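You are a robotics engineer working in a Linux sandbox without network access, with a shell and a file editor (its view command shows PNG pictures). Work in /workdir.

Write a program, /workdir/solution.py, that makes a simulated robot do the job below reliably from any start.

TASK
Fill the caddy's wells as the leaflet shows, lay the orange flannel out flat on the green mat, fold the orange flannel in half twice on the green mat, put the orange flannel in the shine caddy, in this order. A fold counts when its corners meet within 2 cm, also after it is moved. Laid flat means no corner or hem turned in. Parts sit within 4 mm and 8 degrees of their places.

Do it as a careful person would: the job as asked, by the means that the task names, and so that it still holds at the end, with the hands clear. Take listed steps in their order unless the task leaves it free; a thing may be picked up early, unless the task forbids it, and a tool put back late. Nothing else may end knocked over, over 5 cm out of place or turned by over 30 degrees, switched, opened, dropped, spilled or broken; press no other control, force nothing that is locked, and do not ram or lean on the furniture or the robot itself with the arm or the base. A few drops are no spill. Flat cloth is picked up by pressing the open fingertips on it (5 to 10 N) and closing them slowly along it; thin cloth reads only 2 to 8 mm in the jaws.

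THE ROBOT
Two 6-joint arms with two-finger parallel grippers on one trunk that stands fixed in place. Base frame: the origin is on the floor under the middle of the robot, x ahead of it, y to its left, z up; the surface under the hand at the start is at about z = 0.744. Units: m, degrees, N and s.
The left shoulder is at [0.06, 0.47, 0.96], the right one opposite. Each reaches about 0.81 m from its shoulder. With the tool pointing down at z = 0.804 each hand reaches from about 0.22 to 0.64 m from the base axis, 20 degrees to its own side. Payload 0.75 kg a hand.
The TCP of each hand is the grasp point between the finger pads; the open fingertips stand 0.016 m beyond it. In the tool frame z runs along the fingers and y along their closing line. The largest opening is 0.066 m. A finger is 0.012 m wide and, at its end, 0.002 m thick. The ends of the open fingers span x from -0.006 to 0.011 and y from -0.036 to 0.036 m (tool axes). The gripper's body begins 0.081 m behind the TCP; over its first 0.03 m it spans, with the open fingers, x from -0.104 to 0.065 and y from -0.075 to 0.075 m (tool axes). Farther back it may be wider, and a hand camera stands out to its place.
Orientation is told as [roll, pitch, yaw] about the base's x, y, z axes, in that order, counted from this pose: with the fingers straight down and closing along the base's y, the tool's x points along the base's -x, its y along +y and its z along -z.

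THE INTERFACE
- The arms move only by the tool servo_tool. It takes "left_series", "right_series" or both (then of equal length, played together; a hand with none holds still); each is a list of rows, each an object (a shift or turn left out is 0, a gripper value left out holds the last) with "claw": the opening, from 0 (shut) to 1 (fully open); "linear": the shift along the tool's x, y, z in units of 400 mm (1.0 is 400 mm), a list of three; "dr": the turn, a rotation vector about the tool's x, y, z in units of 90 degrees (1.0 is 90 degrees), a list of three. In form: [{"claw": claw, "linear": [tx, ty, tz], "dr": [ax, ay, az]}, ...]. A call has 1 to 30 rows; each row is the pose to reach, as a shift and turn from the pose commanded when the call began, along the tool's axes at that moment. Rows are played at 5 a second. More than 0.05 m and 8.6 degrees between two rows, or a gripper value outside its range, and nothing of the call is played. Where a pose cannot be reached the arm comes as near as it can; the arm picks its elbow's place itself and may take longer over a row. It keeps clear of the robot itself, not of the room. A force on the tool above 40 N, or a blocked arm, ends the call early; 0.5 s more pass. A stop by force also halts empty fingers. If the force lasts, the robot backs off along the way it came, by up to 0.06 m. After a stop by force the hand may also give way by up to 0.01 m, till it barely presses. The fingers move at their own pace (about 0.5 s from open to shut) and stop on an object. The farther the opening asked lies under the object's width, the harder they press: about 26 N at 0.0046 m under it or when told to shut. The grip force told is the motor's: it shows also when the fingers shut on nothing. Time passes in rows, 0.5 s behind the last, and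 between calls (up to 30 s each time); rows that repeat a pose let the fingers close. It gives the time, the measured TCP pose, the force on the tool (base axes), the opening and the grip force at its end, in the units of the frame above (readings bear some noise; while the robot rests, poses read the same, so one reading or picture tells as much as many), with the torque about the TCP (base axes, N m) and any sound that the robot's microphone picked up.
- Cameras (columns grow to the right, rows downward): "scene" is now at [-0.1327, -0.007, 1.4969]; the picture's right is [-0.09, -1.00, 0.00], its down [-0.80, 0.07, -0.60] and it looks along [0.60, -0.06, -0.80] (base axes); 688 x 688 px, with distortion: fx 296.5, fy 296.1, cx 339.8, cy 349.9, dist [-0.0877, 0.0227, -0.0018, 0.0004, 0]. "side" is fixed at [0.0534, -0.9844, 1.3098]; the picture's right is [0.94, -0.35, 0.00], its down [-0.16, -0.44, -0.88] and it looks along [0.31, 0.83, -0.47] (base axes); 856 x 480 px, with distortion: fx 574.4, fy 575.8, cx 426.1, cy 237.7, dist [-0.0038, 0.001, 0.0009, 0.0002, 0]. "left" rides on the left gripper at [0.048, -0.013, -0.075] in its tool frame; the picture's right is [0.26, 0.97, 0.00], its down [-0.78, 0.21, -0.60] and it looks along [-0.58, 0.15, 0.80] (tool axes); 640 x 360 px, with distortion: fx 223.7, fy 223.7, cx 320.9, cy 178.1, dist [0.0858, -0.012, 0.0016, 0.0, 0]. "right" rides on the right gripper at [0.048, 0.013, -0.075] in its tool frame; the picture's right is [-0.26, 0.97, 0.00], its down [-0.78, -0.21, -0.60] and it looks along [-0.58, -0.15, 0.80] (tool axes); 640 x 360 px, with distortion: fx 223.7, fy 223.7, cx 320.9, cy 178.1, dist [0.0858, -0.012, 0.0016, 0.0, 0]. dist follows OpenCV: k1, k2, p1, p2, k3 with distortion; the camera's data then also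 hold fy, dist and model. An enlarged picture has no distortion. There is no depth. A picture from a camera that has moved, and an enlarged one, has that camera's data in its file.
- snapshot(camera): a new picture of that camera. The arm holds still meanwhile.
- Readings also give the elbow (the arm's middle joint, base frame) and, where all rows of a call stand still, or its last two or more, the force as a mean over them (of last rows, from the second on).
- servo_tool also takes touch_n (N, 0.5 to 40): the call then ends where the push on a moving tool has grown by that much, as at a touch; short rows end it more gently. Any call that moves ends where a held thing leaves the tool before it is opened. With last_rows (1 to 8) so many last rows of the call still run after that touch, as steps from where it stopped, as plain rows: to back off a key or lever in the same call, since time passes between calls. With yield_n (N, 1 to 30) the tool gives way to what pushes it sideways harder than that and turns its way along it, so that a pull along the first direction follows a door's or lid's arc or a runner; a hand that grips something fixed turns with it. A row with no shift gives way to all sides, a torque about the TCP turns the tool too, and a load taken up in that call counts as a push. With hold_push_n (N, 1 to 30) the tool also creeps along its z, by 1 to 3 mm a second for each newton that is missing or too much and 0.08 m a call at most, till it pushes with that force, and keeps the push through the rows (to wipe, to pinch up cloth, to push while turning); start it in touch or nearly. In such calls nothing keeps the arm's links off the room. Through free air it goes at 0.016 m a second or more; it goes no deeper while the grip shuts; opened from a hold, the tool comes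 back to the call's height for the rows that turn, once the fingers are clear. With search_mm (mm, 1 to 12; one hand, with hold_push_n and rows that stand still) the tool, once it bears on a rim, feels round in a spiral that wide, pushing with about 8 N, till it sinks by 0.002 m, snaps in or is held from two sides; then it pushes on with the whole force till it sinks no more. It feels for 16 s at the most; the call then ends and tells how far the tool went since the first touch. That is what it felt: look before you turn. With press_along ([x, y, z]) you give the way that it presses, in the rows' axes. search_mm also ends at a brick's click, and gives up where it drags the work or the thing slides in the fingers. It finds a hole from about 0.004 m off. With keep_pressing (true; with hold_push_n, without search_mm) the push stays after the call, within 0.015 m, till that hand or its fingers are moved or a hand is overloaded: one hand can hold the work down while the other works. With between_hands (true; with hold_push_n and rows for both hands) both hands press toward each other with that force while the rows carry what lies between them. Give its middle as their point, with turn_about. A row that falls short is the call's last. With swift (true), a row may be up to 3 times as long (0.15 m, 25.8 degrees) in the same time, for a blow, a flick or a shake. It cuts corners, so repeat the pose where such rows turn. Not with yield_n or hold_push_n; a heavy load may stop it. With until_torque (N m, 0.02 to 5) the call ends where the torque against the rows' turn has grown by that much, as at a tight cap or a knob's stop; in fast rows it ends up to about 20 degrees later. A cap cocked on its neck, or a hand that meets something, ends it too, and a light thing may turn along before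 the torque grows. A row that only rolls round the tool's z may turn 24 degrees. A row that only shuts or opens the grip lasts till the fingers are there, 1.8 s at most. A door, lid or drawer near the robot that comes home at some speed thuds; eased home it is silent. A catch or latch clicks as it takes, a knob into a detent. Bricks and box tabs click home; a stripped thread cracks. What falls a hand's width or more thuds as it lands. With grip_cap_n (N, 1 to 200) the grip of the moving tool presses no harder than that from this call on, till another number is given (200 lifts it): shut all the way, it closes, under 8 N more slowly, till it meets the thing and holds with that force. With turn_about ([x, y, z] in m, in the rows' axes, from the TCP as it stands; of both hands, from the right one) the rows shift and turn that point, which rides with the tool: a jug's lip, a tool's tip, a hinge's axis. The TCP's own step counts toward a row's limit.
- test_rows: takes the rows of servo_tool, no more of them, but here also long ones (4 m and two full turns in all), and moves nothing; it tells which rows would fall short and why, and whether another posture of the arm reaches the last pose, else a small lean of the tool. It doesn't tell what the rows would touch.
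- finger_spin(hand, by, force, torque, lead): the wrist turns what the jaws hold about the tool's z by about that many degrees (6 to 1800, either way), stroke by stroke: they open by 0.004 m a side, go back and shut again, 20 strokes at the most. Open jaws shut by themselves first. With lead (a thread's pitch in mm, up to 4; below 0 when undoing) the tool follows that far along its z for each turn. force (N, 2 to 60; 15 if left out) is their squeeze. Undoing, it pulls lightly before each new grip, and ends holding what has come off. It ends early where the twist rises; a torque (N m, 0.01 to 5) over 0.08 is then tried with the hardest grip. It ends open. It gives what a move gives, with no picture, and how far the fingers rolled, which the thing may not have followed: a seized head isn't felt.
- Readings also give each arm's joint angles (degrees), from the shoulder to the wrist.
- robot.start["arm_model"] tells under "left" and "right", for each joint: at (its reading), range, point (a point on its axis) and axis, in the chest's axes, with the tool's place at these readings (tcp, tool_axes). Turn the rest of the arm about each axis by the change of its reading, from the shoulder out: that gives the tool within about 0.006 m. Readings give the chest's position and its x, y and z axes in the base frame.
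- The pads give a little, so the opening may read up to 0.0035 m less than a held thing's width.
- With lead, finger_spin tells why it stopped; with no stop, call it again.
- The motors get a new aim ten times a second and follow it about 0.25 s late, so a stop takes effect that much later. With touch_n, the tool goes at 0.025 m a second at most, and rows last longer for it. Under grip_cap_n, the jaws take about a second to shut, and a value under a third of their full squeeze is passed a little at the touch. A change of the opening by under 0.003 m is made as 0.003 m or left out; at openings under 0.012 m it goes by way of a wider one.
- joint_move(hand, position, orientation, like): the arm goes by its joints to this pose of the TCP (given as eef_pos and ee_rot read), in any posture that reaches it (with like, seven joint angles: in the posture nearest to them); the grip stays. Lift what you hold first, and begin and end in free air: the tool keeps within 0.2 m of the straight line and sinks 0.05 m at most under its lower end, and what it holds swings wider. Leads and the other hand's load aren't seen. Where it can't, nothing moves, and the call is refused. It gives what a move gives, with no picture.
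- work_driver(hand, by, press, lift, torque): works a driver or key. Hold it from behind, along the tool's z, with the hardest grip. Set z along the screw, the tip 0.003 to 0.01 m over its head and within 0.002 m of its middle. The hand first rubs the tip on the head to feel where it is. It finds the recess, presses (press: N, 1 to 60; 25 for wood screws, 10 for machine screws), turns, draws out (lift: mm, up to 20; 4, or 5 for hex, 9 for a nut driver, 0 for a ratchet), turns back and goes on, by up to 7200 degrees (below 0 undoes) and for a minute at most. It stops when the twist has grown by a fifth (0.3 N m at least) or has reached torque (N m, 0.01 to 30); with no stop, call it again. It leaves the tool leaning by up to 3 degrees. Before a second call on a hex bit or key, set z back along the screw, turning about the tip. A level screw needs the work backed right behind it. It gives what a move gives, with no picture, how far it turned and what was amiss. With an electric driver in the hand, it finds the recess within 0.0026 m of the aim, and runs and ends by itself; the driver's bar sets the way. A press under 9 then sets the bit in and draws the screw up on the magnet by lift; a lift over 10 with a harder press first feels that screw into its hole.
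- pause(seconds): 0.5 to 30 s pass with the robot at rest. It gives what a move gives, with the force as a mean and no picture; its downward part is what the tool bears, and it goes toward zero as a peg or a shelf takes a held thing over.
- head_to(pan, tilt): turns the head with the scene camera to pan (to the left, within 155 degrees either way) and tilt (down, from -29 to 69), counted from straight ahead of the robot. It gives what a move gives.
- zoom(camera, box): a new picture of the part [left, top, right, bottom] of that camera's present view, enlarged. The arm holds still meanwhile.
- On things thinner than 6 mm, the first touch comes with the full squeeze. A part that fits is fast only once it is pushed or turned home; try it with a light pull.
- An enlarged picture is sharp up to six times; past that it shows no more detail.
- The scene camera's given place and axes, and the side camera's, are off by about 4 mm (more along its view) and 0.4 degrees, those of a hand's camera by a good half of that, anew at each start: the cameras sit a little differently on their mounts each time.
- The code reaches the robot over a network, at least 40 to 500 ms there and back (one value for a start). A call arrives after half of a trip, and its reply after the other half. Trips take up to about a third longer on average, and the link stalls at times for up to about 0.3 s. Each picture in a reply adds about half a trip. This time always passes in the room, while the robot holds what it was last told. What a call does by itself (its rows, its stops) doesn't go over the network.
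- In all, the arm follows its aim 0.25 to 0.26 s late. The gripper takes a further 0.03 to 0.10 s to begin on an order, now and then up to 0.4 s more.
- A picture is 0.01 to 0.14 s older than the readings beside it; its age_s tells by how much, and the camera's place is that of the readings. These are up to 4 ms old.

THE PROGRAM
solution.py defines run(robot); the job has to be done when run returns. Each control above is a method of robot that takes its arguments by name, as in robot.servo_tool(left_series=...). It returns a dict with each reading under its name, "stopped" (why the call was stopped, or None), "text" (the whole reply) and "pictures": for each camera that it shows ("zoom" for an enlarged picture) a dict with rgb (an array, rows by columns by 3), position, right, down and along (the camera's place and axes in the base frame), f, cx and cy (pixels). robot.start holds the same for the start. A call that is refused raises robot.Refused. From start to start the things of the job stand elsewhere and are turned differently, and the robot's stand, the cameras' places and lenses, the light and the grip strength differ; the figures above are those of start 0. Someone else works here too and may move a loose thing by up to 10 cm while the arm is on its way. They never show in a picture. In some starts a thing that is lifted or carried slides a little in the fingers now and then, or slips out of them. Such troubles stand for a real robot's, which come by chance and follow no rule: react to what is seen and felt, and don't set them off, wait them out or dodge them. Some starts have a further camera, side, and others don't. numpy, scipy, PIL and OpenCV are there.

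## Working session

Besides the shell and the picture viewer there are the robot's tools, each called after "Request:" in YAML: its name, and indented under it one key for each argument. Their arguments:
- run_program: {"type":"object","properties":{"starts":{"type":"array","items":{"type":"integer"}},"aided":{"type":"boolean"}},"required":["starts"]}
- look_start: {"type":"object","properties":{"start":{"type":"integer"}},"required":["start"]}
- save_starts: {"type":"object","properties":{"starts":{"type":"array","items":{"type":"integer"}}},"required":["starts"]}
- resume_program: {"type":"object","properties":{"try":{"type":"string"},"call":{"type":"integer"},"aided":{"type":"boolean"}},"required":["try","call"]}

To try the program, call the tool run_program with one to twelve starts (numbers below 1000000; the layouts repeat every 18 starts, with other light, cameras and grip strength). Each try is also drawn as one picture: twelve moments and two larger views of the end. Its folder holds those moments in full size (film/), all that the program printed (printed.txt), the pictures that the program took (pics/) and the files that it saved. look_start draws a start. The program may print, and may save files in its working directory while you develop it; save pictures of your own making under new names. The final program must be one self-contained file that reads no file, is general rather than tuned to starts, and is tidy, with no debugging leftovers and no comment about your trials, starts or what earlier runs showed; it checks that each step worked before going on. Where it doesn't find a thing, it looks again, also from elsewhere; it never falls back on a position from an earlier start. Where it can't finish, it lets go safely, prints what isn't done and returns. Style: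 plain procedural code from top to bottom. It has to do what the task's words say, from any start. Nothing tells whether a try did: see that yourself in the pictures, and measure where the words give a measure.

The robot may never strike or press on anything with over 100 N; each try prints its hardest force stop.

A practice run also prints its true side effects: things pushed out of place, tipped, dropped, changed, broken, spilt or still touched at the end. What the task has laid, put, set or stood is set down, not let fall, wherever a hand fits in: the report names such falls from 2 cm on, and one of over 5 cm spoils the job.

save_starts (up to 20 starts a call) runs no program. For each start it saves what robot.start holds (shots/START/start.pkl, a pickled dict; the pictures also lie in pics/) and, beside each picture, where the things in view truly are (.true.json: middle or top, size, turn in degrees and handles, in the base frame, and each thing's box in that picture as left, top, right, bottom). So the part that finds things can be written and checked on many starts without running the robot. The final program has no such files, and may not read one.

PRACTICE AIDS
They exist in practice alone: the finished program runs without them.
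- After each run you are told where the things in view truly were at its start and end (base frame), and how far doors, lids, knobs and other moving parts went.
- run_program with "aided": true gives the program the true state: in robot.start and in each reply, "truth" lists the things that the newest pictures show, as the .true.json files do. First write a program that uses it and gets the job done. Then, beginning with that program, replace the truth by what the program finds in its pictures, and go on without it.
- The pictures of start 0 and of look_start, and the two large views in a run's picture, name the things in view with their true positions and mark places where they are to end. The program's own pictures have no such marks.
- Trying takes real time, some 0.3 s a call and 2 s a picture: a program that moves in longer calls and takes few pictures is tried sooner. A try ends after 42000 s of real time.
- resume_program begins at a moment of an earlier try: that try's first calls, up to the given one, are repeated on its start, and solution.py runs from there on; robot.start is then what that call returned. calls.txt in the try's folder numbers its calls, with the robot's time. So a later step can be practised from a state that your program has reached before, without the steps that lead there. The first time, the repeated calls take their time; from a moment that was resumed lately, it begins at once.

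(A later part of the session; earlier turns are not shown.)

```bash
cd /workdir && cat dev/50_flatten.py dev/60_fold.py dev/70_stow.py dev/80_job.py dev/dbg.py
```

```text
# ---------------------------------------------------------------- laying the flannel flat

def work_place():
    """The frame on the mat where the flannel is to lie: as near the middle between the arms as the mat allows."""
    wanted = to_frame(state["mat"], [0.395, 0.0, 0.0])
    return np.r_[from_frame(state["mat"], np.clip(wanted, -0.03, (0.042, 0.03, 0.0)))[:2], state["mat"][2]]


def lane():
    """The frame at which both hands take a hem best, clear of the caddy and of the bench's edge."""
    return np.array([max(state["mat"][0] - 0.14, 0.31), max(state["mat"][1] + 0.01, 0.0), state["mat"][2]])


def is_flat(flannel):
    flaw = max(np.abs(flannel["dents"][:, 3:-3]).max(), flannel["gaps"].max(), flannel["tucks"].max())
    log("FLAT? dents %.3f gaps %.3f tucks %.3f" % (np.abs(flannel["dents"][:, 3:-3]).max(), flannel["gaps"].max(), flannel["tucks"].max()))
    return flaw < STYLE["flat"] and flannel["sides"].min() > 0.955 * FLANNEL and flannel["area"] > 0.98 * FLANNEL ** 2


def lies_on_mat(flannel):
    return np.abs(to_frame(state["mat"], flannel["box"])[:, :2]).max() < MAT_HALF + 0.005


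def trail(hand):
    """Lifts the held flannel till it hangs free and trails it to the left, between the arms."""
    point, end = held_point(hand), np.array([lane()[0] + 0.06, 0.18 + lane()[1] if hand == "left" else 0.15, 0.0])
    start, facing = at_height([end[0], max(end[1] - 0.45, state["mat"][1] - 0.15)], 0.0), -SIDE[hand] * math.pi / 2
    rolls = [wrapped(angle - bearing(outward(hand, place))) for angle, place in ((facing_of(hand), point), (facing, start))]
    path = []
    for share, z in ((0.0, 0.86), (0.1, 1.0), (0.3, 1.12), (0.6, 1.13), (1.0, 1.11)):
        place = at_height(point + share * (start - point), z)
        path.append(carrying(hand, place, bearing(outward(hand, place)) + rolls[0] + share * (rolls[1] - rolls[0])))
    follow({hand: path}, step=0.04)
    follow({hand: [carrying(hand, at_height(start + share * (end - start), MAT_Z + height), facing)
                   for share, height in ((0.3, 0.3), (0.58, 0.23), (0.82, 0.11), (0.93, 0.035), (1.0, 0.012))]}, step=0.03)


def release():
    """Lays down whatever the hands hold and clears them away."""
    held = [hand for hand in HANDS if 0.001 < opening(hand) < 0.015]
    if len(held) == 1 and held_point(held[0])[2] > MAT_Z + 0.06:
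        park([other(held[0])])
        trail(held[0])
    if held:
        let_go(held)
    park(HANDS)


def hang_out(flannel):
    """One hand lifts the flannel by a place as far from its middle as it can reach, and trails it between the arms."""
    depths = cv2.distanceTransform(flannel["mask"].astype(np.uint8), cv2.DIST_L2, 3) * CELL
    points = flannel["grid"][::6, ::6][depths[::6, ::6] > 0.015]
    for point in points[np.argsort(-np.linalg.norm(points - flannel["middle"], axis=1))]:
        hand, in_caddy = "left" if point[1] > 0 else "right", to_frame(state["caddy"], point)
        if np.all(np.abs(in_caddy - TRAY_MIDDLE)[:2] < 0.07) or np.any(np.abs(in_caddy[:2]) > CADDY_HALF + 0.03):
            pose = pressing(hand, point, bearing(outward(hand, point)))
            if pose is not None:
                log("HANG OUT", hand, point)
                approach({hand: pose})
                if pinch({hand: pose}, {hand: np.zeros(3)}, HEM_WIDTH):
                    trail(hand)
                return
    raise Trouble("the flannel is out of reach")


def draw(hem):
    """One hand pinches a hem toward its leading end and draws it to the lane. False if no hand reaches it."""
    side = "left" if hem[len(hem) // 2][1] > lane()[1] else "right"
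    target = from_frame(lane(), [0.02, -SIDE[side] * 0.04, MAT_Z + 0.03])
    for share, hand in itertools.product((0.22, 0.12, 0.0, -0.15), (side, other(side))):
        point, along = hem_spot(hem, round(len(hem) * (0.5 + SIDE[side] * share)))
        pose = hem_grip(hand, point, along, 0)
        if pose is not None and np.linalg.norm((target - point)[:2]) > 0.05:
            log("DRAW", hand, point, "%.0f" % math.degrees(bearing(along)), target)
            if pinch_hem({hand: pose}):
                facing = lane()[2] - SIDE[hand] * math.pi / 2 - SIDE[side] * 0.17
                follow({hand: [carrying(hand, at_height(point + 0.1 * (target - point), target[2]), facing_of(hand)),
                               carrying(hand, target, facing), carrying(hand, target - 0.014 * UP, facing)]}, step=0.02)
                go(goals([hand]), -HEM_WIDTH / 2 * heading(lane()[2]), step=0.005, jaws=HEM_WIDTH)
                go(goals([hand]), 0.06 * UP, step=0.02)
            return True
    return False


def turn_over(hem):
    """Both hands lift the flannel by the ends of a hem and lay it down away from the robot. False if they have no room."""
    first = round(SIDE_GAP / CELL)
    for left, right in sorted(itertools.product((first, first + 15, first + 30), repeat=2), key=sum):
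        left += STYLE["inset"]
        spots = {"left": hem_spot(hem, left), "right": hem_spot(hem, len(hem) - 1 - right)}
        poses = hem_grips(spots)
        if poses is not None:
            course = np.r_[hem[left:len(hem) - right:25], [spots["right"][0]]]
            span, place = min(np.linalg.norm(np.diff(course, axis=0), axis=1).sum(), FLANNEL - 2 * SIDE_GAP), lane()
            log("TURN", left, right, spots, "span %.3f" % span)
            if lift_by_hem(poses, span, brush_path(place, FORWARD)[0], place[2]):
                land_forward(place, span, STYLE["lowerings"])
                reach = min(0.24, far_limit() - 0.01 - place[0])
                follow_all([hem_hold(from_frame(place, [reach - short, 0.0, MAT_Z + height]), place[2] + math.pi / 2, span)
                            for short, height in ((0.02, 0.06), (0.0, 0.02))], 0.02)
            return True
    return False


def lay_back(span):
    """Lays the flannel, which hangs by its near hem, flat on the mat, and presses out what the jaws left in that hem."""
    place = work_place()
    place[0] = min(place[0], max(far_limit() - 0.04 - FLANNEL / 2, PLATFORM_X + 0.048 + FLANNEL / 2))
    far, near, across = *from_frame(place, [[FLANNEL / 2, 0, MAT_Z], [-FLANNEL / 2, 0, MAT_Z]]), place[2] + math.pi / 2
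    land_hem(brush_path(np.r_[far[:2], place[2]], BACKWARD), place[2], span)
    lay_hem(near, across, span)
    cloth("laid")
    crests = hem_hold(near + 0.026 * heading(place[2]) + 0.0045 * UP, across, span - 0.012)
    go(crests, 0.04 * UP, step=0.01, jaws=0.0)
    press(crests, 6.0)
    rise(HANDS, 0.06 * UP)


def smooth(flannel):
    """Both hands lift the flannel by its spread near hem and lay it flat. False if they have no room."""
    (poses, span), place = near_hold(flannel), work_place()
    if poses is None:
        return slide_flannel(flannel, place) if flannel["area"] > 0.9 * FLANNEL ** 2 else False
    log("SMOOTH %.3f" % span)
    start = brush_path(np.r_[from_frame(place, [FLANNEL / 2, 0, 0])[:2], place[2]], BACKWARD)[0]
    if lift_by_hem(poses, span, start, place[2]):
        lay_back(span)
    return True


def lay_flat():
    """Works on the flannel until it lies flat on the mat, and gives its map."""
    best, idle = 0.0, 0
    for count in range(STYLE["rounds"]):
        flannel = seen("look round%d" % count)[0]
        if is_flat(flannel) and lies_on_mat(flannel):
            return flannel
        best, idle = max(best, flannel["area"]), 0 if flannel["area"] > min(1.05 * best, 0.8 * FLANNEL ** 2) else idle + 1
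        if idle == 3:
            best = 0.0
            hang_out(flannel)
        elif not (near_hem(flannel, state["mat"][2])[2] < SPREAD and smooth(flannel)):
            if not any(turn_over(hem) or draw(hem) for hem in find_hems(flannel)[:6]):
                hang_out(flannel)
        release()
    raise Trouble("the flannel would not lie flat")


# ---------------------------------------------------------------- folding

def folding_hand():
    """The hand that makes the second fold, from its own side."""
    return "right" if state["mat"][1] < 0 else "left"


def fold_place():
    """The frame at the middle of the open edge of the doubled flannel: on the mat, where the hands reach it best."""
    room = MAT_HALF - 0.015 - np.array([FLANNEL / 4, FLANNEL / 2, 0.0])
    middle = np.clip(to_frame(state["mat"], [0.38, 0.075 * SIDE[folding_hand()], 0.0]), -room, room)
    return np.r_[from_frame(state["mat"], middle - [FLANNEL / 4, 0, 0])[:2], state["mat"][2]]


def first_fold(flannel):
    """Both hands take the near hem, lay the flannel down away from the robot and bring that hem back onto the other."""
    (poses, span), place = near_hold(flannel), fold_place()
    if poses is None:
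        slide_flannel(flannel, work_place())
    elif lift_by_hem(poses, span, brush_path(place, FORWARD)[0], place[2]):
        free = land_forward(place, span, (0.0, 0.007, -0.005, 0.014))
        if free is not None:
            mark("free")
            lay_hem(*free, span)
        elif holding(HANDS):
            go(hem_hold(from_frame(place, [0.09, 0.0, MAT_Z + HANGING + 0.04]), place[2] + math.pi / 2, span))
            lay_back(span)


def is_doubled(flannel):
    """Whether the flannel lies folded once on the mat. The upper layer's stripe shows where its hem lies."""
    depths = stripe_depths(flannel, *flannel["box"][1:3])
    log("DOUBLED", depths)
    return (flannel["gaps"].max() < 0.014 and np.abs(flannel["sides"][::2] - FLANNEL - 0.005).max() < 0.016
            and np.abs(flannel["sides"][1::2] - FLANNEL / 2 - 0.005).max() < 0.014
            and np.abs(depths - FIRST_STRIPE).max() < 0.018)


def open_corner(flannel):
    """Where the four corners of the twice folded flannel meet, and the way from there to its middle."""
    corner = flannel["box"][1 if folding_hand() == "right" else 2]
    return corner, level(flannel["box"].mean(0) - corner)


def second_fold(flannel):
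    """One hand pinches both layers of the short hem on its side, near the open corner, and carries it onto the other."""
    hand = folding_hand()
    corner, closed, target, beside = (flannel["box"][k] for k in ((2, 3, 1, 0) if hand == "right" else (1, 0, 2, 3)))
    start, end = corner + 0.04 * unit(closed - corner), target + 0.04 * unit(beside - target)
    way, facing = level(end - start), bearing(closed - corner)
    pose = pressing(hand, start + (HEM - HEM_WIDTH / 2) * way, facing)
    if pose is None:
        return
    approach({hand: pose})
    if not pinch({hand: pose}, {hand: (HEM_WIDTH / 2 + 0.001) * way}, HEM_WIDTH, 10.0, [hand], 0.02 * UP + 0.015 * way):
        let_go([hand])
        return
    log("THICK", thickness(hand))

    def over(share, height, beyond=0.0):
        point = (1 - share) * (start + HEM * way) + share * (end - 0.035 * way) + beyond * way
        return carrying(hand, at_height(point, MAT_Z + height), facing)

    follow({hand: [over(0.25, 0.068), over(0.45, 0.095), over(0.6, 0.09), over(0.8, 0.062), over(0.95, 0.032), over(1.0, 0.018)]}, step=0.015)
    settle([hand], 0.001, 2)
    go({hand: over(1.0, 0.012)})
    peek([hand], "laid")
    go({hand: over(1.0, 0.012, HEM_WIDTH / 2)}, step=0.004, jaws=HEM_WIDTH)
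    follow({hand: [over(1.0, 0.012, HEM_WIDTH / 2 + 0.02), over(1.0, 0.012, HEM_WIDTH / 2 + 0.04)]}, step=0.007)
    peek([hand], "swept")
    go({hand: over(1.0, 0.08, HEM_WIDTH / 2 + 0.04)}, step=0.02)
    park([hand])
    flannel = seen("look carried")[0]
    corner, inward = open_corner(flannel)
    pat("right", corner + 0.028 * inward, bearing(outward("right", corner)))


def is_quartered(flannel):
    return flannel["gaps"].max() < 0.018 and np.abs(flannel["sides"] - FLANNEL / 2 - 0.005).max() < 0.02


# ---------------------------------------------------------------- putting the flannel in the caddy

TRAY_MIDDLE = np.array([0.04, 0.0, 0.0])  # in the caddy's frame
TRAY_HALF = np.array([0.0975, 0.115])
STOW_WAY = heading(-math.pi / 4)  # from the middle of the tray toward the flannel's corners, in the caddy's frame
STRADDLE = 0.026  # how far inside its open corner the folded flannel is gripped


def covered(point):
    """The share of the mat round a point that the flannel covers, as the scene camera sees it."""
    view = scene_zoom(corners_of(np.r_[point[:2], 0.0], (0.06, 0.06), CLOTH_Z))
    VIEWS[-1][1]["tag"] = "look near"
    return np.mean(tints_at(view, level_grid(point - 0.012, point + 0.012, CELL, CLOTH_Z))[0] > 0.6)


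def flannel_in_tray():
    """The points that the folded flannel covers in the caddy's frame, or None if it doesn't lie within the tray."""
    view = find_caddy([])
    VIEWS[-1][1]["tag"] = "look tray"
    grid = level_grid(TRAY_MIDDLE[:2] - TRAY_HALF - 0.01, TRAY_MIDDLE[:2] + TRAY_HALF + 0.03, CELL, TRAY_Z + 0.01)
    red, _, blue = np.moveaxis(sample(log_colours(view), project(view, from_frame(state["caddy"], grid))), -1, 0)
    glow = 1.5 * red - 0.5 * blue
    glow -= np.percentile(glow, 92)
    found = patches(opened(glow > -0.33, 5), 0.15 * FLANNEL ** 2 / CELL ** 2)
    points = grid[filled(found[0])] if found else None
    if points is not None:
        log("TRAY area %.2f" % (len(points) * CELL ** 2 / FLANNEL ** 2), np.abs(points - TRAY_MIDDLE)[:, :2].max(0), cv2.minAreaRect(points[:, :2].astype(np.float32))[1])
    if points is None or max(cv2.minAreaRect(points[:, :2].astype(np.float32))[1]) > 0.19:
        return None
    return points if np.all(np.abs(points - TRAY_MIDDLE)[:, :2] < TRAY_HALF + 0.015) else None


def take_packet(flannel, facing, push):
    """The right hand takes all four corners between its fingers. False, with the hand clear, if a layer stays behind."""
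    corner, inward = open_corner(flannel)
    pose = pressing("right", corner + STRADDLE * inward, facing)
    if pose is None:
        return False
    approach({"right": pose})
    if pinch({"right": pose}, {"right": np.zeros(3)}, FULL_OPENING, push, ["right"]):
        go({"right": pose}, 0.042 * UP + 0.022 * inward, step=0.012)
        share = covered(corner + 0.01 * inward)
        log("THICK", thickness("right"), share); cloth("up")
        if share < 0.1:
            return True
        go({"right": pose}, 0.01 * UP, step=0.012)
    let_go(["right"])
    pat("right", corner + 0.02 * inward, facing)
    return False


def stow(flannel, push):
    """Trails the folded flannel into the tray by its corners. False if the right hand did not get them."""
    corner, inward = open_corner(flannel)
    backward = math.pi * (folding_hand() == "right")
    if not take_packet(flannel, bearing(inward) + backward, push):
        return False
    facing = state["caddy"][2] + bearing(-STOW_WAY) + backward

    def over_tray(reach, height):
        return carrying("right", from_frame(state["caddy"], TRAY_MIDDLE + reach * STOW_WAY + (TRAY_Z + height) * UP), facing)

    above = carrying("right", at_height(corner + 0.11 * inward, MAT_Z + 0.15), facing_of("right"))
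    follow({"right": [above, shifted(above, 0.09 * UP), over_tray(-0.1, 0.24)]}, step=0.025)
    peek(["right"], "hang")
    follow({"right": [over_tray(*stage) for stage in ((-0.1, 0.19), (-0.05, 0.15), (0.01, 0.1), (0.05, 0.05), (0.067, 0.02), (0.07, 0.01))]}, step=0.015)
    peek(["right"], "laid")
    set_jaws({"right": 0.045}, 5)
    go(goals(["right"]), 0.12 * UP, step=0.015)
    return True


def put_away(flannel):
    """Puts the twice folded flannel in the tray and presses its corners down. False if it has come undone."""
    for push in (11.0, 14.0, 17.0):
        find_caddy([])
        stowed = stow(flannel, push)
        park(HANDS)
        if stowed:
            points = flannel_in_tray()
            cloth("stowed"); log("PAIRS", pairs(cloth_now())); mark("stowed")
            if points is not None:
                corner = points[np.argsort(points @ STOW_WAY)[-60:]].mean(0)
                pat("right", from_frame(state["caddy"], corner - 0.015 * STOW_WAY), state["caddy"][2] + bearing(STOW_WAY))
                park(HANDS)
            return points is not None and flannel_in_tray() is not None
        flannel = seen("look missed")[0]
        if not is_quartered(flannel):
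            break
    return False


# ---------------------------------------------------------------- the job

def carry_out(step, flannel, as_before, as_wanted):
    """Repeats a step while the flannel still lies as before. Gives its map once it lies as wanted, else None."""
    for _ in range(4):
        step(flannel)
        release()
        flannel = seen("look " + step.__name__)[0]
        if as_wanted(flannel):
            return flannel
        if not as_before(flannel):
            break
    return None


def fold_and_put_away(undone):
    """Lays the flannel flat, folds it twice and puts it in the caddy. Where a step spoils it, all begins again."""
    for _ in range(STYLE["tries"]):
        undone[:] = STEPS[1:]
        flannel = lay_flat()
        undone[:] = STEPS[2:]
        flannel = carry_out(first_fold, flannel, is_flat, is_doubled)
        flannel = flannel and carry_out(second_fold, flannel, is_doubled, is_quartered)
        if flannel:
            undone[:] = STEPS[3:]
            if put_away(flannel):
                undone.clear()
                return
    raise Trouble("the folds did not hold")


STEPS = ("fill the caddy's wells", "lay the flannel flat on the mat", "fold it twice", "put it in the caddy")


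import pickle, time, copy, base64, zlib
CALLS = []
VIEWS = []
MARKS = {}
BASE = [0]
_command = command
def command(name, **arguments):
    try:
        reply = _command(name, **arguments)
    except state["robot"].Refused as e:
        log("REFUSED", name, str(e)[:200]); raise
    if reply.get("truth"):
        state.setdefault("truth", {}).update({t["name"]: t for t in reply["truth"]})
    CALLS.append((name, arguments, {k: v for k, v in reply.items() if k not in ("pictures",)}))
    if reply.get("stopped"): log("STOPPED", name, str(reply["stopped"])[:150])
    for m in re.findall(r"\w+ hand out of reach.*", reply.get("text", "")): log("SHORT", m[:5], m[55:160])
    return reply
def _keep(f):
    def g(*a, **k):
        v = f(*a, **k); VIEWS.append((len(CALLS), dict({k: x for k, x in v.items() if k != "rgb"}, truth=dict(state.get("truth", {}))))); return v
    return g
hand_view, scene_zoom, scene_view = _keep(hand_view), _keep(scene_zoom), _keep(scene_view)
def log(*a):
    with np.printoptions(precision=4, suppress=True, linewidth=250), open("log.txt", "a") as f:
        print(BASE[0] + len(CALLS), "t%.0f" % state["readings"]["clock"], *a, file=f)
def thing(name):
    return state.get("truth", {}).get(name) or [t for t in state["robot"].start["truth"] if t["name"] == name][0]
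def show(hand, tag=""):
    p, R = hand_pose(hand); g, G = state["goal"][hand]; r = state["readings"]
    log(tag, hand, p, "miss", np.round((p - g) * 1000, 1), np.round(np.degrees(turn_between(G, R)), 1), "F", r[hand + "_wrist_force"], "w", r[hand + "_grip_width"], r[hand + "_finger_force"])
def _plain():
    s = {k: v for k, v in state.items() if k not in ("robot", "lens", "readings")}
    s["lens"] = dict({k: v for k, v in state["lens"].items() if k not in ("rgb", "colours")}, shape=state["lens"]["rgb"].shape)
    s["readings"] = {k: v for k, v in state["readings"].items() if k not in ("pictures", "text", "truth")}
    return copy.deepcopy(s)
def mark(name):
    MARKS[name] = (BASE[0] + len(CALLS), _plain()); log("MARK", name); dump()
def restore(robot):
    n, s = pickle.loads(zlib.decompress(base64.b64decode(SAVED)))
    BASE[0] = n; state["push"] = {h: 0.0 for h in HANDS}; state["astray"] = set(); state.update(s); state["robot"] = robot
    state["lens"]["rgb"] = np.zeros(state["lens"]["shape"], np.uint8)
    log("RESTORED", robot.start.get("clock"))
def dump():
    pickle.dump((CALLS, VIEWS, _plain()), open("log.pkl", "wb")); pickle.dump(MARKS, open("marks.pkl", "wb"))
def guarded(f):
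    def run(robot):
        try:
            f(robot)
        except Exception:
            import traceback
            log(traceback.format_exc()); print(traceback.format_exc()[-400:])
        dump()
    return run
def prepare(robot):
    begin(robot)
    key = tuple(round(float(v), 2) for v in (state["lens"]["f"], state["lens"]["cx"]))
    known = [v for k, v in pickle.loads(zlib.decompress(base64.b64decode(CACHE))).items() if k[-2:] == key]
    park(HANDS)
    if known:
        state.update(known[0])
        for hand in HANDS: state["goal"][hand] = hand_pose(hand)
        log("cached calibration")
    else:
        survey()
        for hand in HANDS:
            calibrate(hand); park([hand])
        mark("calibrated")
def cloth(tag=""):
    t = thing("orange flannel"); c = np.array(t["own_corners"])
    log("CLOTH", tag, t["lies_open"], t["own_corners"], "top", t["top_z"], "sides", np.linalg.norm(c - np.roll(c, 1, 0), axis=1))
    return c + np.r_[state["mat"][:2] - thing("green mat")["top"][:2], 0]
def cloth_now():
    return np.array(thing("orange flannel")["own_corners"])
def look(tag, centre=None, r=0.22):
    m = state["mat"] if centre is None else centre
    scene_zoom(corners_of([m[0], m[1], 0], (r, r), MAT_Z if centre is None else centre[2]))
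    return cloth(tag)
STYLE = {"roll": 3, "out": 0.028, "open": 0.04, "walk": (0.32, 0.87), "push": 11, "over": 0.02, "off": 0.0, "hem": 0.046, "jaws": 0.044, "far": 0.028, "near": 0.018, "pitch2": 38, "inset": 0, "pre": 1.5, "lower": 0.005, "way": 15, "stow": 0.03, "pitch": 10, "drag": 0.05, "tilt": 30, "gather": 0.015, "ungather": 0.025, "rounds": 6, "tries": 1, "flat": 0.013, "lowerings": (0.0, 0.012)}
PEEK = set()
def pairs(c): return np.round(1000 * np.sort([np.linalg.norm(a - b) for i, a in enumerate(c) for b in c[:i]]))
def seen(tag):
    f = look_at_flannel(); VIEWS[-1][1]["tag"] = tag
    c = cloth("%s A %.3f S %s G %s N %.0f %s" % (tag, f["area"] / FLANNEL ** 2, np.round(f["sides"] * 1000), np.round(f["gaps"] * 1000), 1000 * near_hem(f, state["mat"][2])[2], state["why"]))
    mark(tag + "." * sum(k.rstrip(".") == tag for k in MARKS))
    if "fold" in tag or "carried" in tag or "missed" in tag: log("PAIRS", pairs(c))
    return f, c
def peek(hands, tag):
    for hand in hands:
        if tag in ("push", "shut", "up", "laid", "opened", "swept"):
            r = state["readings"]; g = state["goal"][hand]
            log("  ", tag, hand, tips_of(hand), "miss", np.round((hand_pose(hand)[0] - g[0]) * 1000, 1), "lean %.0f" % math.degrees(math.acos(min(-g[1][2, 2], 1))), "Fz", r[hand + "_wrist_force"][2], "w", r[hand + "_grip_width"], r[hand + "_finger_force"])
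        if tag in PEEK and tag not in ("hang", "laid"): hand_view(hand, (140, 30, 500, 270)); VIEWS[-1][1]["tag"] = "s " + tag + " " + hand
    if tag in ("down", "opened") and "both" in PEEK:
        state["lens"] = state["lens"]; scene_zoom(corners_of([0.38, 0, 0], (0.01, 0.01), MAT_Z)); cloth(tag)
    if tag in PEEK and tag in ("hang", "laid"):
        m = np.mean([tips_of(h) for h in hands], 0); m[2] = (m[2] + MAT_Z) / 2
        scene_zoom(corners_of([m[0], m[1], 0], (0.2, 0.2), m[2])); VIEWS[-1][1]["tag"] = "look " + tag; cloth(tag)
```

```bash
cd /workdir && cat dev/10_core.py dev/25_hands.py
```

```text
"""Fills the shine caddy, lays the flannel flat, folds it twice and puts it in the caddy."""
import itertools
import math
import re

import cv2
import numpy as np
from scipy.ndimage import gaussian_filter1d, maximum_filter1d
from scipy.optimize import least_squares
from scipy.spatial.transform import Rotation

# ---------------------------------------------------------------- the robot

HANDS = ("left", "right")
SIDE = {"left": 1.0, "right": -1.0}
SHOULDER = {hand: np.array([0.06, 0.47 * SIDE[hand], 0.96]) for hand in HANDS}
UPPER_ARM, FOREARM, WRIST_TO_TCP = 0.3058, 0.300, 0.1997
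TIP = 0.016  # the fingertips beyond the TCP
FULL_OPENING = 0.066
JOINT_LOW = np.radians([-170, -85, 14, -150, 12, -165])
JOINT_HIGH = np.radians([170, 79.5, 160, 150, 120, 165])
JOINT_FRICTION = np.array([0.0031, 0.0139, 0.0120, 0.0032, 0.0041, 0.0071])  # rad of command lost to friction
JOINT_SOFTNESS = np.array([0.0, 0.029, 0.030, 0.045, 0.045, 0.056])  # rad of sag per unit of gravity load
JOINT_STIFFNESS = np.array([50.0, 300.0, 250.0, 12.0, 42.0, 12.0])  # N m for each rad
FINGERTIP = np.array([0.003, 0.0, TIP])  # midway between the ends of the fingers, in tool axes
PLATFORM_X, PLATFORM_Z = 0.18, 0.83  # front edge and top of the robot's stand
UP = np.array([0.0, 0.0, 1.0])
FINGERS_DOWN = np.diag([-1.0, 1.0, -1.0])

# What the program knows: the robot, its last readings, its calibration and the places of things.
state = {}


class Trouble(Exception):
    """A step could not be done."""


# ---------------------------------------------------------------- geometry

def unit(v):
    return v / max(np.linalg.norm(v), 1e-12)


def turn(vector):
    return Rotation.from_rotvec(vector).as_matrix()


def turn_between(start, end):
    """The rotation vector, in base axes, that takes one set of axes to another."""
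    return Rotation.from_matrix(end @ start.T).as_rotvec()


def at_height(point, z):
    return np.array([point[0], point[1], z])


def heading(angle):
    return np.array([math.cos(angle), math.sin(angle), 0.0])


def bearing(vector):
    return math.atan2(vector[1], vector[0])


def wrapped(angle, period=2 * math.pi):
    return (angle + period / 2) % period - period / 2


def from_frame(frame, points):
    """Base coordinates of points given in a level frame (x, y, yaw)."""
    return np.asarray(points, float) @ turn(UP * frame[2]).T + [frame[0], frame[1], 0.0]


def to_frame(frame, points):
    return (np.asarray(points, float) - [frame[0], frame[1], 0.0]) @ turn(UP * frame[2])


# ---------------------------------------------------------------- kinematics

def joints_of(hand, position, axes):
    """The six joint angles that give a TCP pose, with the elbow up."""
    reach = position - WRIST_TO_TCP * axes[:, 2] - SHOULDER[hand]
    out, length = unit(at_height(reach, 0.0)), np.linalg.norm(reach)
    across = np.array([-out[1], out[0], 0.0])
    cosine = (UPPER_ARM ** 2 + length ** 2 - FOREARM ** 2) / (2 * UPPER_ARM * length)
    rise = math.atan2(reach[2], reach @ out) + math.acos(min(cosine, 1.0))
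    forearm = unit(reach - UPPER_ARM * (math.cos(rise) * out + math.sin(rise) * UP))
    hinge = unit(np.cross(forearm, axes[:, 2]))
    return np.array([
        bearing(out), math.pi / 2 - rise, rise - math.atan2(forearm[2], forearm @ out),
        math.atan2(np.cross(across, hinge) @ forearm, across @ hinge),
        math.acos(np.clip(forearm @ axes[:, 2], -1, 1)),
        math.atan2(np.cross(hinge, axes[:, 1]) @ axes[:, 2], hinge @ axes[:, 1])])


def arm_shape(hand, q):
    """Elbow, wrist, wrist hinge axis and tool axes for six joint angles."""
    out = heading(q[0])
    across = np.array([-out[1], out[0], 0.0])
    elbow = SHOULDER[hand] + UPPER_ARM * (math.sin(q[1]) * out + math.cos(q[1]) * UP)
    forearm = math.sin(q[1] + q[2]) * out + math.cos(q[1] + q[2]) * UP
    hinge = math.cos(q[3]) * across + math.sin(q[3]) * np.cross(forearm, across)
    z = math.cos(q[4]) * forearm + math.sin(q[4]) * np.cross(hinge, forearm)
    y = math.cos(q[5]) * hinge + math.sin(q[5]) * np.cross(z, hinge)
    return elbow, elbow + FOREARM * forearm, hinge, np.array([np.cross(y, z), y, z]).T


def pose_of(hand, q):
    _, wrist, _, axes = arm_shape(hand, q)
    return wrist + WRIST_TO_TCP * axes[:, 2], axes


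def gravity_load(hand, q):
    """The pull of the arm's weight on each joint, as a lever length."""
    elbow, wrist, hinge, axes = arm_shape(hand, q)
    tcp = wrist + WRIST_TO_TCP * axes[:, 2]
    out, shoulder = heading(q[0]), SHOULDER[hand]
    hand_moment = np.cross(tcp - wrist - 0.04 * axes[:, 0], -UP)
    return np.array([0.0, (elbow + tcp - 2 * shoulder) @ out, (0.7 * wrist + 0.3 * tcp - elbow) @ out,
                     hand_moment @ unit(wrist - elbow), hand_moment @ hinge, hand_moment @ axes[:, 2]])


def joint_error(hand, q, errors):
    """How far the joints truly stand beyond their readings."""
    load = gravity_load(hand, q)
    return errors[:6] + errors[6:12] * load + errors[12:18] * np.tanh(load / 0.01)


def true_pose(hand, q, errors):
    position, axes = pose_of(hand, q + joint_error(hand, q, errors))
    return position + errors[18:21] + axes @ errors[21:24], axes


def readings_for(hand, position, axes):
    """The joint readings at which the tool truly has this pose."""
    errors = state["errors"][hand]
    q = joints_of(hand, position - errors[18:21] - axes @ errors[21:24], axes)
    return q - joint_error(hand, q - errors[:6], errors)


def within_reach(hand, position, axes):
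    q = readings_for(hand, position, axes)
    return bool(np.all(q > JOINT_LOW) and np.all(q < JOINT_HIGH))


def tool_axes(facing, lean=np.zeros(3)):
    """Fingers down with the camera looking along a bearing, then the tips swung toward lean (rad)."""
    return turn(np.cross(lean, UP)) @ turn(UP * facing) @ FINGERS_DOWN


def attitude(axes):
    """The facing and the lean of these tool axes."""
    lean = math.acos(min(-axes[2, 2], 1.0)) * unit(at_height(axes[:, 2], 0.0))
    return bearing(turn(np.cross(UP, lean)) @ -axes[:, 0]), lean


def outward(hand, position):
    return unit(at_height(position - SHOULDER[hand], 0.0))


# ---------------------------------------------------------------- moving

def command(name, **arguments):
    reply = getattr(state["robot"], name)(**arguments)
    if "left_eef_pos" in reply:
        state["readings"] = reply
    return reply


def read_pose(hand):
    readings = state["readings"]
    axes = Rotation.from_euler("xyz", readings[hand + "_ee_rot"], degrees=True).as_matrix() @ FINGERS_DOWN
    return np.array(readings[hand + "_eef_pos"]), axes


def read_joints(hand):
    return joints_of(hand, *read_pose(hand))


def hand_pose(hand):
    """Where the tool truly is."""
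    return true_pose(hand, read_joints(hand), state["errors"][hand])


def opening(hand):
    return state["readings"][hand + "_grip_width"]


def give(hand, q):
    """How far each joint gives way for each newton that pushes the fingertips up."""
    heights = [(position + axes @ FINGERTIP)[2] for position, axes in (pose_of(hand, q + step) for step in 1e-5 * np.eye(7, 6))]
    return (np.array(heights[:6]) - heights[6]) / 1e-5 / JOINT_STIFFNESS


def motor_aim(hand, q, going):
    """The pose to command so that the soft joints, going this way, come to rest at readings q."""
    aim = q - JOINT_SOFTNESS * gravity_load(hand, q) + JOINT_FRICTION * going + state["trim"][hand]
    return pose_of(hand, aim - state["push"][hand] * give(hand, q) if state["push"][hand] else aim)


def play(aims, claws=None, **options):
    """Plays lists of commanded poses, for one hand or both, in one call."""
    series = {}
    for hand, poses in aims.items():
        origin, frame = state["aim"][hand]
        rows = [{"linear": (frame.T @ (position - origin) / 0.4).tolist(),
                 "dr": (frame.T @ turn_between(frame, axes) / (math.pi / 2)).tolist()} for position, axes in poses]
        for row, claw in zip(rows, (claws or {}).get(hand, [])):
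            row["claw"] = float(np.clip(claw, 0.0, 1.0))
        series[hand + "_series"] = rows
    reply = command("servo_tool", **series, **options)
    short = re.search(r"hand out of reach.*?row (\d+)", reply["text"])
    for hand, poses in aims.items():
        state["aim"][hand] = poses[int(short[1]) - 1 if short else -1]
        if reply["stopped"]:
            take_stock(hand)
        elif short:
            state["goal"][hand] = hand_pose(hand)
            state["astray"].add(hand)
    return dict(reply, stopped=reply["stopped"] or short)


def take_stock(hand):
    """Takes the pose that the readings tell as the goal, after a call that ended at a place of its own."""
    state["goal"][hand] = hand_pose(hand)
    state["going"][hand], state["push"][hand] = np.zeros(6), 0.0
    state["aim"][hand] = motor_aim(hand, read_joints(hand), 0.0)
    state["astray"].add(hand)


def blend(hand, start, end, share, swing):
    """A pose between two others: on the straight line, or swinging round the shoulder.

    The wrist rolls the way that its range allows, which is not always the shorter one."""
    first, last = start[0] - SHOULDER[hand], end[0] - SHOULDER[hand]
    angle = wrapped(bearing(last) - bearing(first))
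    (facing, lean), (end_facing, end_lean) = attitude(start[1]), attitude(end[1])
    roll = wrapped(end_facing - bearing(last)) - wrapped(facing - bearing(first))
    swung, whole = turn(UP * angle * share * swing), turn(-UP * angle * swing)
    return (SHOULDER[hand] + swung @ (first + share * (whole @ last - first)),
            tool_axes(facing + share * (angle + roll), swung @ (lean + share * (whole @ end_lean - lean))))


def follow(paths, step=0.03, swing=False, jaws=None, widths=None, **options):
    """Takes the hands together through lists of true poses, at most step metres a row.

    With jaws, their opening changes evenly to that width on the way; widths gives an opening for each row."""
    aims = {hand: [] for hand in paths}
    for leg in range(len(next(iter(paths.values())))):
        ends = {hand: (state["goal"][hand], path[leg]) for hand, path in paths.items()}
        count = 1
        for hand, (start, end) in ends.items():
            middle = blend(hand, start, end, 0.5, swing)
            for a, b in ((start, middle), (middle, end)):
                count = max(count, math.ceil(2 * np.linalg.norm(b[0] - a[0]) / step - 1e-6),
                            math.ceil(2 * np.linalg.norm(turn_between(a[1], b[1])) / 0.11))
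        for hand, (start, end) in ends.items():
            last = readings_for(hand, *start)
            for row in range(1, count + 1):
                q = readings_for(hand, *blend(hand, start, end, row / count, swing))
                state["going"][hand] = np.clip(state["going"][hand] + (q - last) / 0.002, -1, 1)
                aims[hand].append(motor_aim(hand, q, state["going"][hand]))
                last = q
            state["goal"][hand] = end
    aims = short_rows(aims)
    rows = len(next(iter(aims.values())))
    claws = {} if jaws is None else {hand: claw_ramp(hand, jaws, rows) for hand in aims}
    if widths is not None:
        claws = {hand: np.r_[widths, [widths[-1]] * rows][:rows] / FULL_OPENING for hand in aims}
    for first in range(0, rows, 30):
        reply = play({hand: poses[first:first + 30] for hand, poses in aims.items()},
                     {hand: ramp[first:first + 30] for hand, ramp in claws.items()}, **options)
        if reply["stopped"]:
            break
    return reply


def claw_ramp(hand, width, rows):
    return np.linspace(opening(hand), width, rows + 1)[1:] / FULL_OPENING


def short_rows(aims):
    """Splits the rows that would be too long to be played."""
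    split = {hand: [] for hand in aims}
    for row in range(len(next(iter(aims.values())))):
        ends = {hand: (poses[row - 1] if row else state["aim"][hand], poses[row]) for hand, poses in aims.items()}
        count = math.ceil(max(max(np.linalg.norm(b[0] - a[0]) / 0.049, np.linalg.norm(turn_between(a[1], b[1])) / 0.147,
                                  1.0) for a, b in ends.values()))
        for hand, (start, end) in ends.items():
            split[hand] += [blend(hand, start, end, (k + 1) / count, False) for k in range(count)]
    return split


def move(hand, position, axes=None, **options):
    return follow({hand: [(position, state["goal"][hand][1] if axes is None else axes)]}, **options)


def settle(hands, tolerance=0.001, tries=4):
    """Nudges the joints until the hands rest at their goals, within a tolerance or one for each axis."""
    for _ in range(tries):
        aims = {}
        for hand in hands:
            if np.linalg.norm((hand_pose(hand)[0] - state["goal"][hand][0]) / tolerance) > 1:
                wanted = readings_for(hand, *state["goal"][hand])
                miss = wanted - read_joints(hand)
                miss[np.abs(miss) < 0.0006] = 0.0
                reverse = miss * state["going"][hand] < 0
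                state["trim"][hand] = np.clip(state["trim"][hand] + np.where(reverse, 0.5, 1.0) * miss, -0.04, 0.04)
                state["going"][hand] = np.where(miss != 0, np.sign(miss) * np.where(reverse, 0.7, 1.0),
                                                state["going"][hand])
                aims[hand] = [motor_aim(hand, wanted, state["going"][hand])]
        if not aims:
            break
        play(short_rows(aims))


def set_jaws(widths, rows=1, **options):
    """Opens or closes the jaws of some hands to the given widths, over so many rows."""
    claws = {hand: claw_ramp(hand, width, rows) for hand, width in widths.items()}
    return play({hand: [state["aim"][hand]] * rows for hand in widths}, claws, **options)


def reset_aim(hand):
    """Commands the present goal outright, so that the commanded pose is known again. Only in free air."""
    state["trim"][hand] = np.zeros(6)
    position, axes = motor_aim(hand, readings_for(hand, *state["goal"][hand]), state["going"][hand])
    angles = Rotation.from_matrix(axes @ FINGERS_DOWN).as_euler("xyz", degrees=True)
    try:
        command("joint_move", hand=hand, position=position.tolist(), orientation=angles.tolist(),
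                like=state["readings"][hand + "_joint angles"])
        state["aim"][hand] = (position, axes)
        state["astray"].discard(hand)
    except state["robot"].Refused:
        take_stock(hand)


def park(hands):
    """Lifts the hands and swings them aside, out of the scene camera's view of the bench."""
    paths = {}
    for hand in hands:
        position, axes = state["goal"][hand]
        state["trim"][hand] = np.zeros(6)
        out = outward(hand, position)
        span = min((position - SHOULDER[hand]) @ out, 0.4)
        facing = math.radians(35) * SIDE[hand]
        rest = at_height(SHOULDER[hand] + 0.27 * heading(facing), 1.06)
        if np.linalg.norm(position - rest) > 0.08:
            paths[hand] = [(at_height(SHOULDER[hand] + span * out, 1.0), tool_axes(bearing(out))),
                           (rest, tool_axes(facing))]
    if paths:
        follow(paths, step=0.04, swing=True)
    for hand in sorted(state["astray"] & set(hands)):
        reset_aim(hand)


# ---------------------------------------------------------------- cameras

def camera_axes(view):
    return np.array([view["right"], view["down"], view["along"]]).T


def placed(view, position, axes):
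    return dict(view, position=position, right=axes[:, 0], down=axes[:, 1], along=axes[:, 2])


def project(view, points):
    local = (np.asarray(points, float) - view["position"]) @ camera_axes(view)
    depth = np.maximum(local[..., 2], 1e-3)
    x, y = np.clip(local[..., 0] / depth, -2, 2), np.clip(local[..., 1] / depth, -2, 2)
    k1, k2, p1, p2, k3 = view.get("dist", np.zeros(5))
    r2 = x * x + y * y
    scale = 1 + r2 * (k1 + r2 * (k2 + r2 * k3))
    u = x * scale + 2 * p1 * x * y + p2 * (r2 + 2 * x * x)
    v = y * scale + p1 * (r2 + 2 * y * y) + 2 * p2 * x * y
    return np.stack([view["f"] * u + view["cx"], view.get("fy", view["f"]) * v + view["cy"]], -1)


def sight_lines(view, pixels):
    matrix = np.array([[view["f"], 0, view["cx"]], [0, view.get("fy", view["f"]), view["cy"]], [0, 0, 1]])
    flat = cv2.undistortPoints(np.array(pixels, float).reshape(-1, 1, 2), matrix,
                               np.array(view.get("dist", np.zeros(5)), float))[:, 0]
    return np.c_[flat, np.ones(len(flat))] @ camera_axes(view).T


def on_level(view, pixels, z):
    """Where the lines of sight through pixels meet a level plane."""
    lines = sight_lines(view, pixels)
    return view["position"] + lines * ((z - view["position"][2]) / lines[:, 2])[:, None]


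def sample(image, pixels):
    """Values of a picture at pixels; zero outside it."""
    shape = pixels.shape[:-1]
    flat = pixels.reshape(-1, 2).astype(np.float32)
    grid = np.resize(flat, (-(-max(len(flat), 1) // 1024), 1024, 2))
    values = cv2.remap(image, grid, None, cv2.INTER_LINEAR)
    return values.reshape((-1,) + image.shape[2:])[:len(flat)].reshape(shape + image.shape[2:])


def level_grid(low, high, cell, z):
    xs, ys = np.meshgrid(np.arange(low[0], high[0], cell), np.arange(low[1], high[1], cell), indexing="ij")
    return np.stack([xs, ys, np.full_like(xs, z)], -1)


def corrected_scene(view, errors):
    return placed(view, view["position"] + errors[:3], turn(errors[3:6]) @ camera_axes(view))


def scene_view():
    view = command("snapshot", camera="scene")["pictures"]["scene"]
    state["lens"] = view
    return corrected_scene(view, state["scene errors"])


def scene_zoom(points):
    """An enlarged picture from the scene camera that holds these points."""
    pixels = project(corrected_scene(state["lens"], state["scene errors"]), points)
    size = np.array(state["lens"]["rgb"].shape[1::-1], float)
    half = min(max(np.ptp(pixels, axis=0).max() / 2, size[0] / 12), size.min() / 2)
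    middle = np.clip((pixels.min(0) + pixels.max(0)) / 2, half, size - half)
    view = command("zoom", camera="scene", box=np.r_[middle - half, middle + half].tolist())["pictures"]["zoom"]
    return corrected_scene(view, state["scene errors"])


def corrected_hand(view, errors):
    position, axes = true_pose(view["hand"], view["joints"], errors)
    mount, mount_axes = state["mount"][view["hand"]]
    mount, mount_axes = mount + errors[24:27], turn(errors[27:30]) @ mount_axes
    return dict(placed(view, position + axes @ mount, axes @ mount_axes), mount=(mount, mount_axes),
                tool=(position, axes))


def in_tool_frame(view):
    return placed(view, *view["mount"])


def hand_view(hand, box=None):
    """A picture from a hand's camera, or an enlarged part of it."""
    if box is None:
        view = command("snapshot", camera=hand)["pictures"][hand]
    else:
        view = command("zoom", camera=hand, box=[float(v) for v in box])["pictures"]["zoom"]
    mount, mount_axes = state["mount"][hand]
    axes = Rotation.from_matrix(camera_axes(view) @ mount_axes.T).as_matrix()
    view = dict(view, hand=hand, opening=opening(hand), joints=joints_of(hand, view["position"] - axes @ mount, axes))
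    return corrected_hand(view, state["errors"][hand])


def begin(robot):
    state.update(robot=robot, readings=robot.start, lens=robot.start["pictures"]["scene"], goal={}, going={}, aim={},
                 mount={}, errors={hand: np.zeros(30) for hand in HANDS}, trim={hand: np.zeros(6) for hand in HANDS})
    state["scene errors"], state["push"], state["astray"] = np.zeros(6), {hand: 0.0 for hand in HANDS}, set()
    for hand in HANDS:
        view, (position, axes) = robot.start["pictures"][hand], read_pose(hand)
        state["mount"][hand] = (axes.T @ (view["position"] - position),
                                Rotation.from_matrix(axes.T @ camera_axes(view)).as_matrix())
        take_stock(hand)
        reset_aim(hand)



# ---------------------------------------------------------------- placing the fingertips

# Points that enclose the gripper's body, the housing on its front and the camera on its back, in tool axes.
HAND_HULL = np.array([[x, y, z] for x in (-0.035, 0.035) for y in (-0.075, 0.075) for z in (-0.075, -0.15)]
                     + [[x, y, z] for x, z in ((-0.104, -0.081), (-0.13, -0.11), (-0.11, -0.15), (0.068, -0.06))
                        for y in (-0.028, 0.028)])


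def tips_at(point, axes):
    return point - axes @ FINGERTIP, axes


def tips_of(hand):
    position, axes = hand_pose(hand)
    return position + axes @ FINGERTIP


def shifted(pose, shift):
    return pose[0] + shift, pose[1]


def level(vector):
    return unit(at_height(vector, 0.0))


def other(hand):
    return HANDS[hand == "left"]


def surface_at(points):
    """The points on the bench, the mat or the caddy under or over these."""
    points = np.array(points, float)
    in_caddy = to_frame(state["caddy"], points)[..., :2]
    on_mat = np.all(np.abs(to_frame(state["mat"], points)[..., :2]) < MAT_HALF + 0.01, -1)
    points[..., 2] = np.where(np.all(np.abs(in_caddy) < CADDY_HALF, -1),
                              np.where(in_caddy[..., 0] < DECK_BACK, DECK_Z, TRAY_Z), np.where(on_mat, MAT_Z, BENCH_Z))
    return points


def is_free(hand, position, axes, width=0.05):
    """Whether a pose is within reach, with a little to spare, and clear of bench, robot's stand and leaflet."""
    if not within_reach(hand, position + 0.012 * outward(hand, position) - 0.01 * UP, axes):
        return False
    fingers = [[x * (0.008 + 0.3 * rise), y * (width / 2 + 0.004 + 0.55 * rise), TIP - rise]
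               for rise in np.arange(0.036, 0.08, 0.006) for x in (1, -1) for y in (1, -1)]
    shape = np.r_[HAND_HULL, fingers]
    aim = motor_aim(hand, readings_for(hand, position, axes), 0.0)
    hull = position + shape @ axes.T
    both = np.r_[hull, aim[0] + shape @ aim[1].T]
    beyond = to_frame(state["mat"], hull)[:, 0] - MAT_HALF - 0.5 * (hull[:, 2] - BENCH_Z)
    return bool(hull[:, 2].min() > MAT_Z + 0.006 and not np.any((both[:, 0] < PLATFORM_X) & (both[:, 2] < PLATFORM_Z + 0.005))
                and not np.any((beyond > 0) & (hull[:, 2] < 1.03) & (hull[:, 1] < state["mat"][1] + 0.13)))


def leaning(hand, point, facing, toward, leans, tilt=np.zeros(3)):
    """The first free pose with the fingertips at a point, among those that lean toward a direction by these degrees."""
    for lean in leans:
        pose = tips_at(point, tool_axes(facing, np.radians(lean * toward + tilt)))
        if is_free(hand, *pose):
            return pose
    return None


def carrying(hand, point, facing, tilt=np.zeros(3), least=0):
    """A free pose with the fingertips at a point, or as near it as there is one, leaning no more than it must."""
    home = at_height(SHOULDER[hand] + 0.35 * heading(-0.7 * SIDE[hand]), max(point[2], 0.9))
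    for share in np.linspace(0, 1, 41):
        place = point + share * (home - point)
        pose = (leaning(hand, place, facing, outward(hand, place), range(least, 75, 2), tilt)
                or leaning(hand, place, facing, -heading(0), range(3, 31, 3), tilt))
        if pose is not None:
            return pose
    raise Trouble("a place is out of reach")


def apart(poses):
    """Whether the two hands are clear of each other in these poses."""
    hulls = [poses[hand][0] + HAND_HULL @ poses[hand][1].T for hand in HANDS]
    ways = np.array([heading(angle) + slope * UP for angle in np.arange(0, 6.3, 0.1) for slope in (-0.4, -0.2, 0, 0.2, 0.4)]).T
    return bool(np.any((hulls[0] @ ways).min(0) > (hulls[1] @ ways).max(0)))


def go(poses, shift=np.zeros(3), **options):
    return follow({hand: [shifted(pose, shift)] for hand, pose in poses.items()}, **options)


def goals(hands):
    return {hand: state["goal"][hand] for hand in hands}


def approach(poses, height=0.07):
    """Brings hands from where they are to a height over their poses, keeping well above the bench."""
    paths = {}
    for hand, pose in poses.items():
        above = shifted(pose, height * UP)
        on_way = blend(hand, state["goal"][hand], above, 0.6, True)
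        paths[hand] = [(at_height(on_way[0], max(on_way[0][2], 0.93)), on_way[1]), above]
    follow(paths, step=0.045, swing=True)


def push_down(hands, push):
    """The options of a call in which the hands press straight down."""
    down = np.zeros(3)
    for hand in hands:
        high, low = (pose_of(hand, readings_for(hand, *shifted(state["goal"][hand], z * UP))) for z in (0.0, -0.01))
        down += unit(low[0] - high[0]) @ state["aim"][hand][1]
    return {"hold_push_n": push, "press_along": unit(down).tolist()}


def pitched(facing, pitch):
    return tool_axes(facing, pitch * heading(facing))


def facing_of(hand):
    return attitude(state["goal"][hand][1])[0]


def held_point(hand):
    position, axes = state["goal"][hand]
    return position + axes @ FINGERTIP
```

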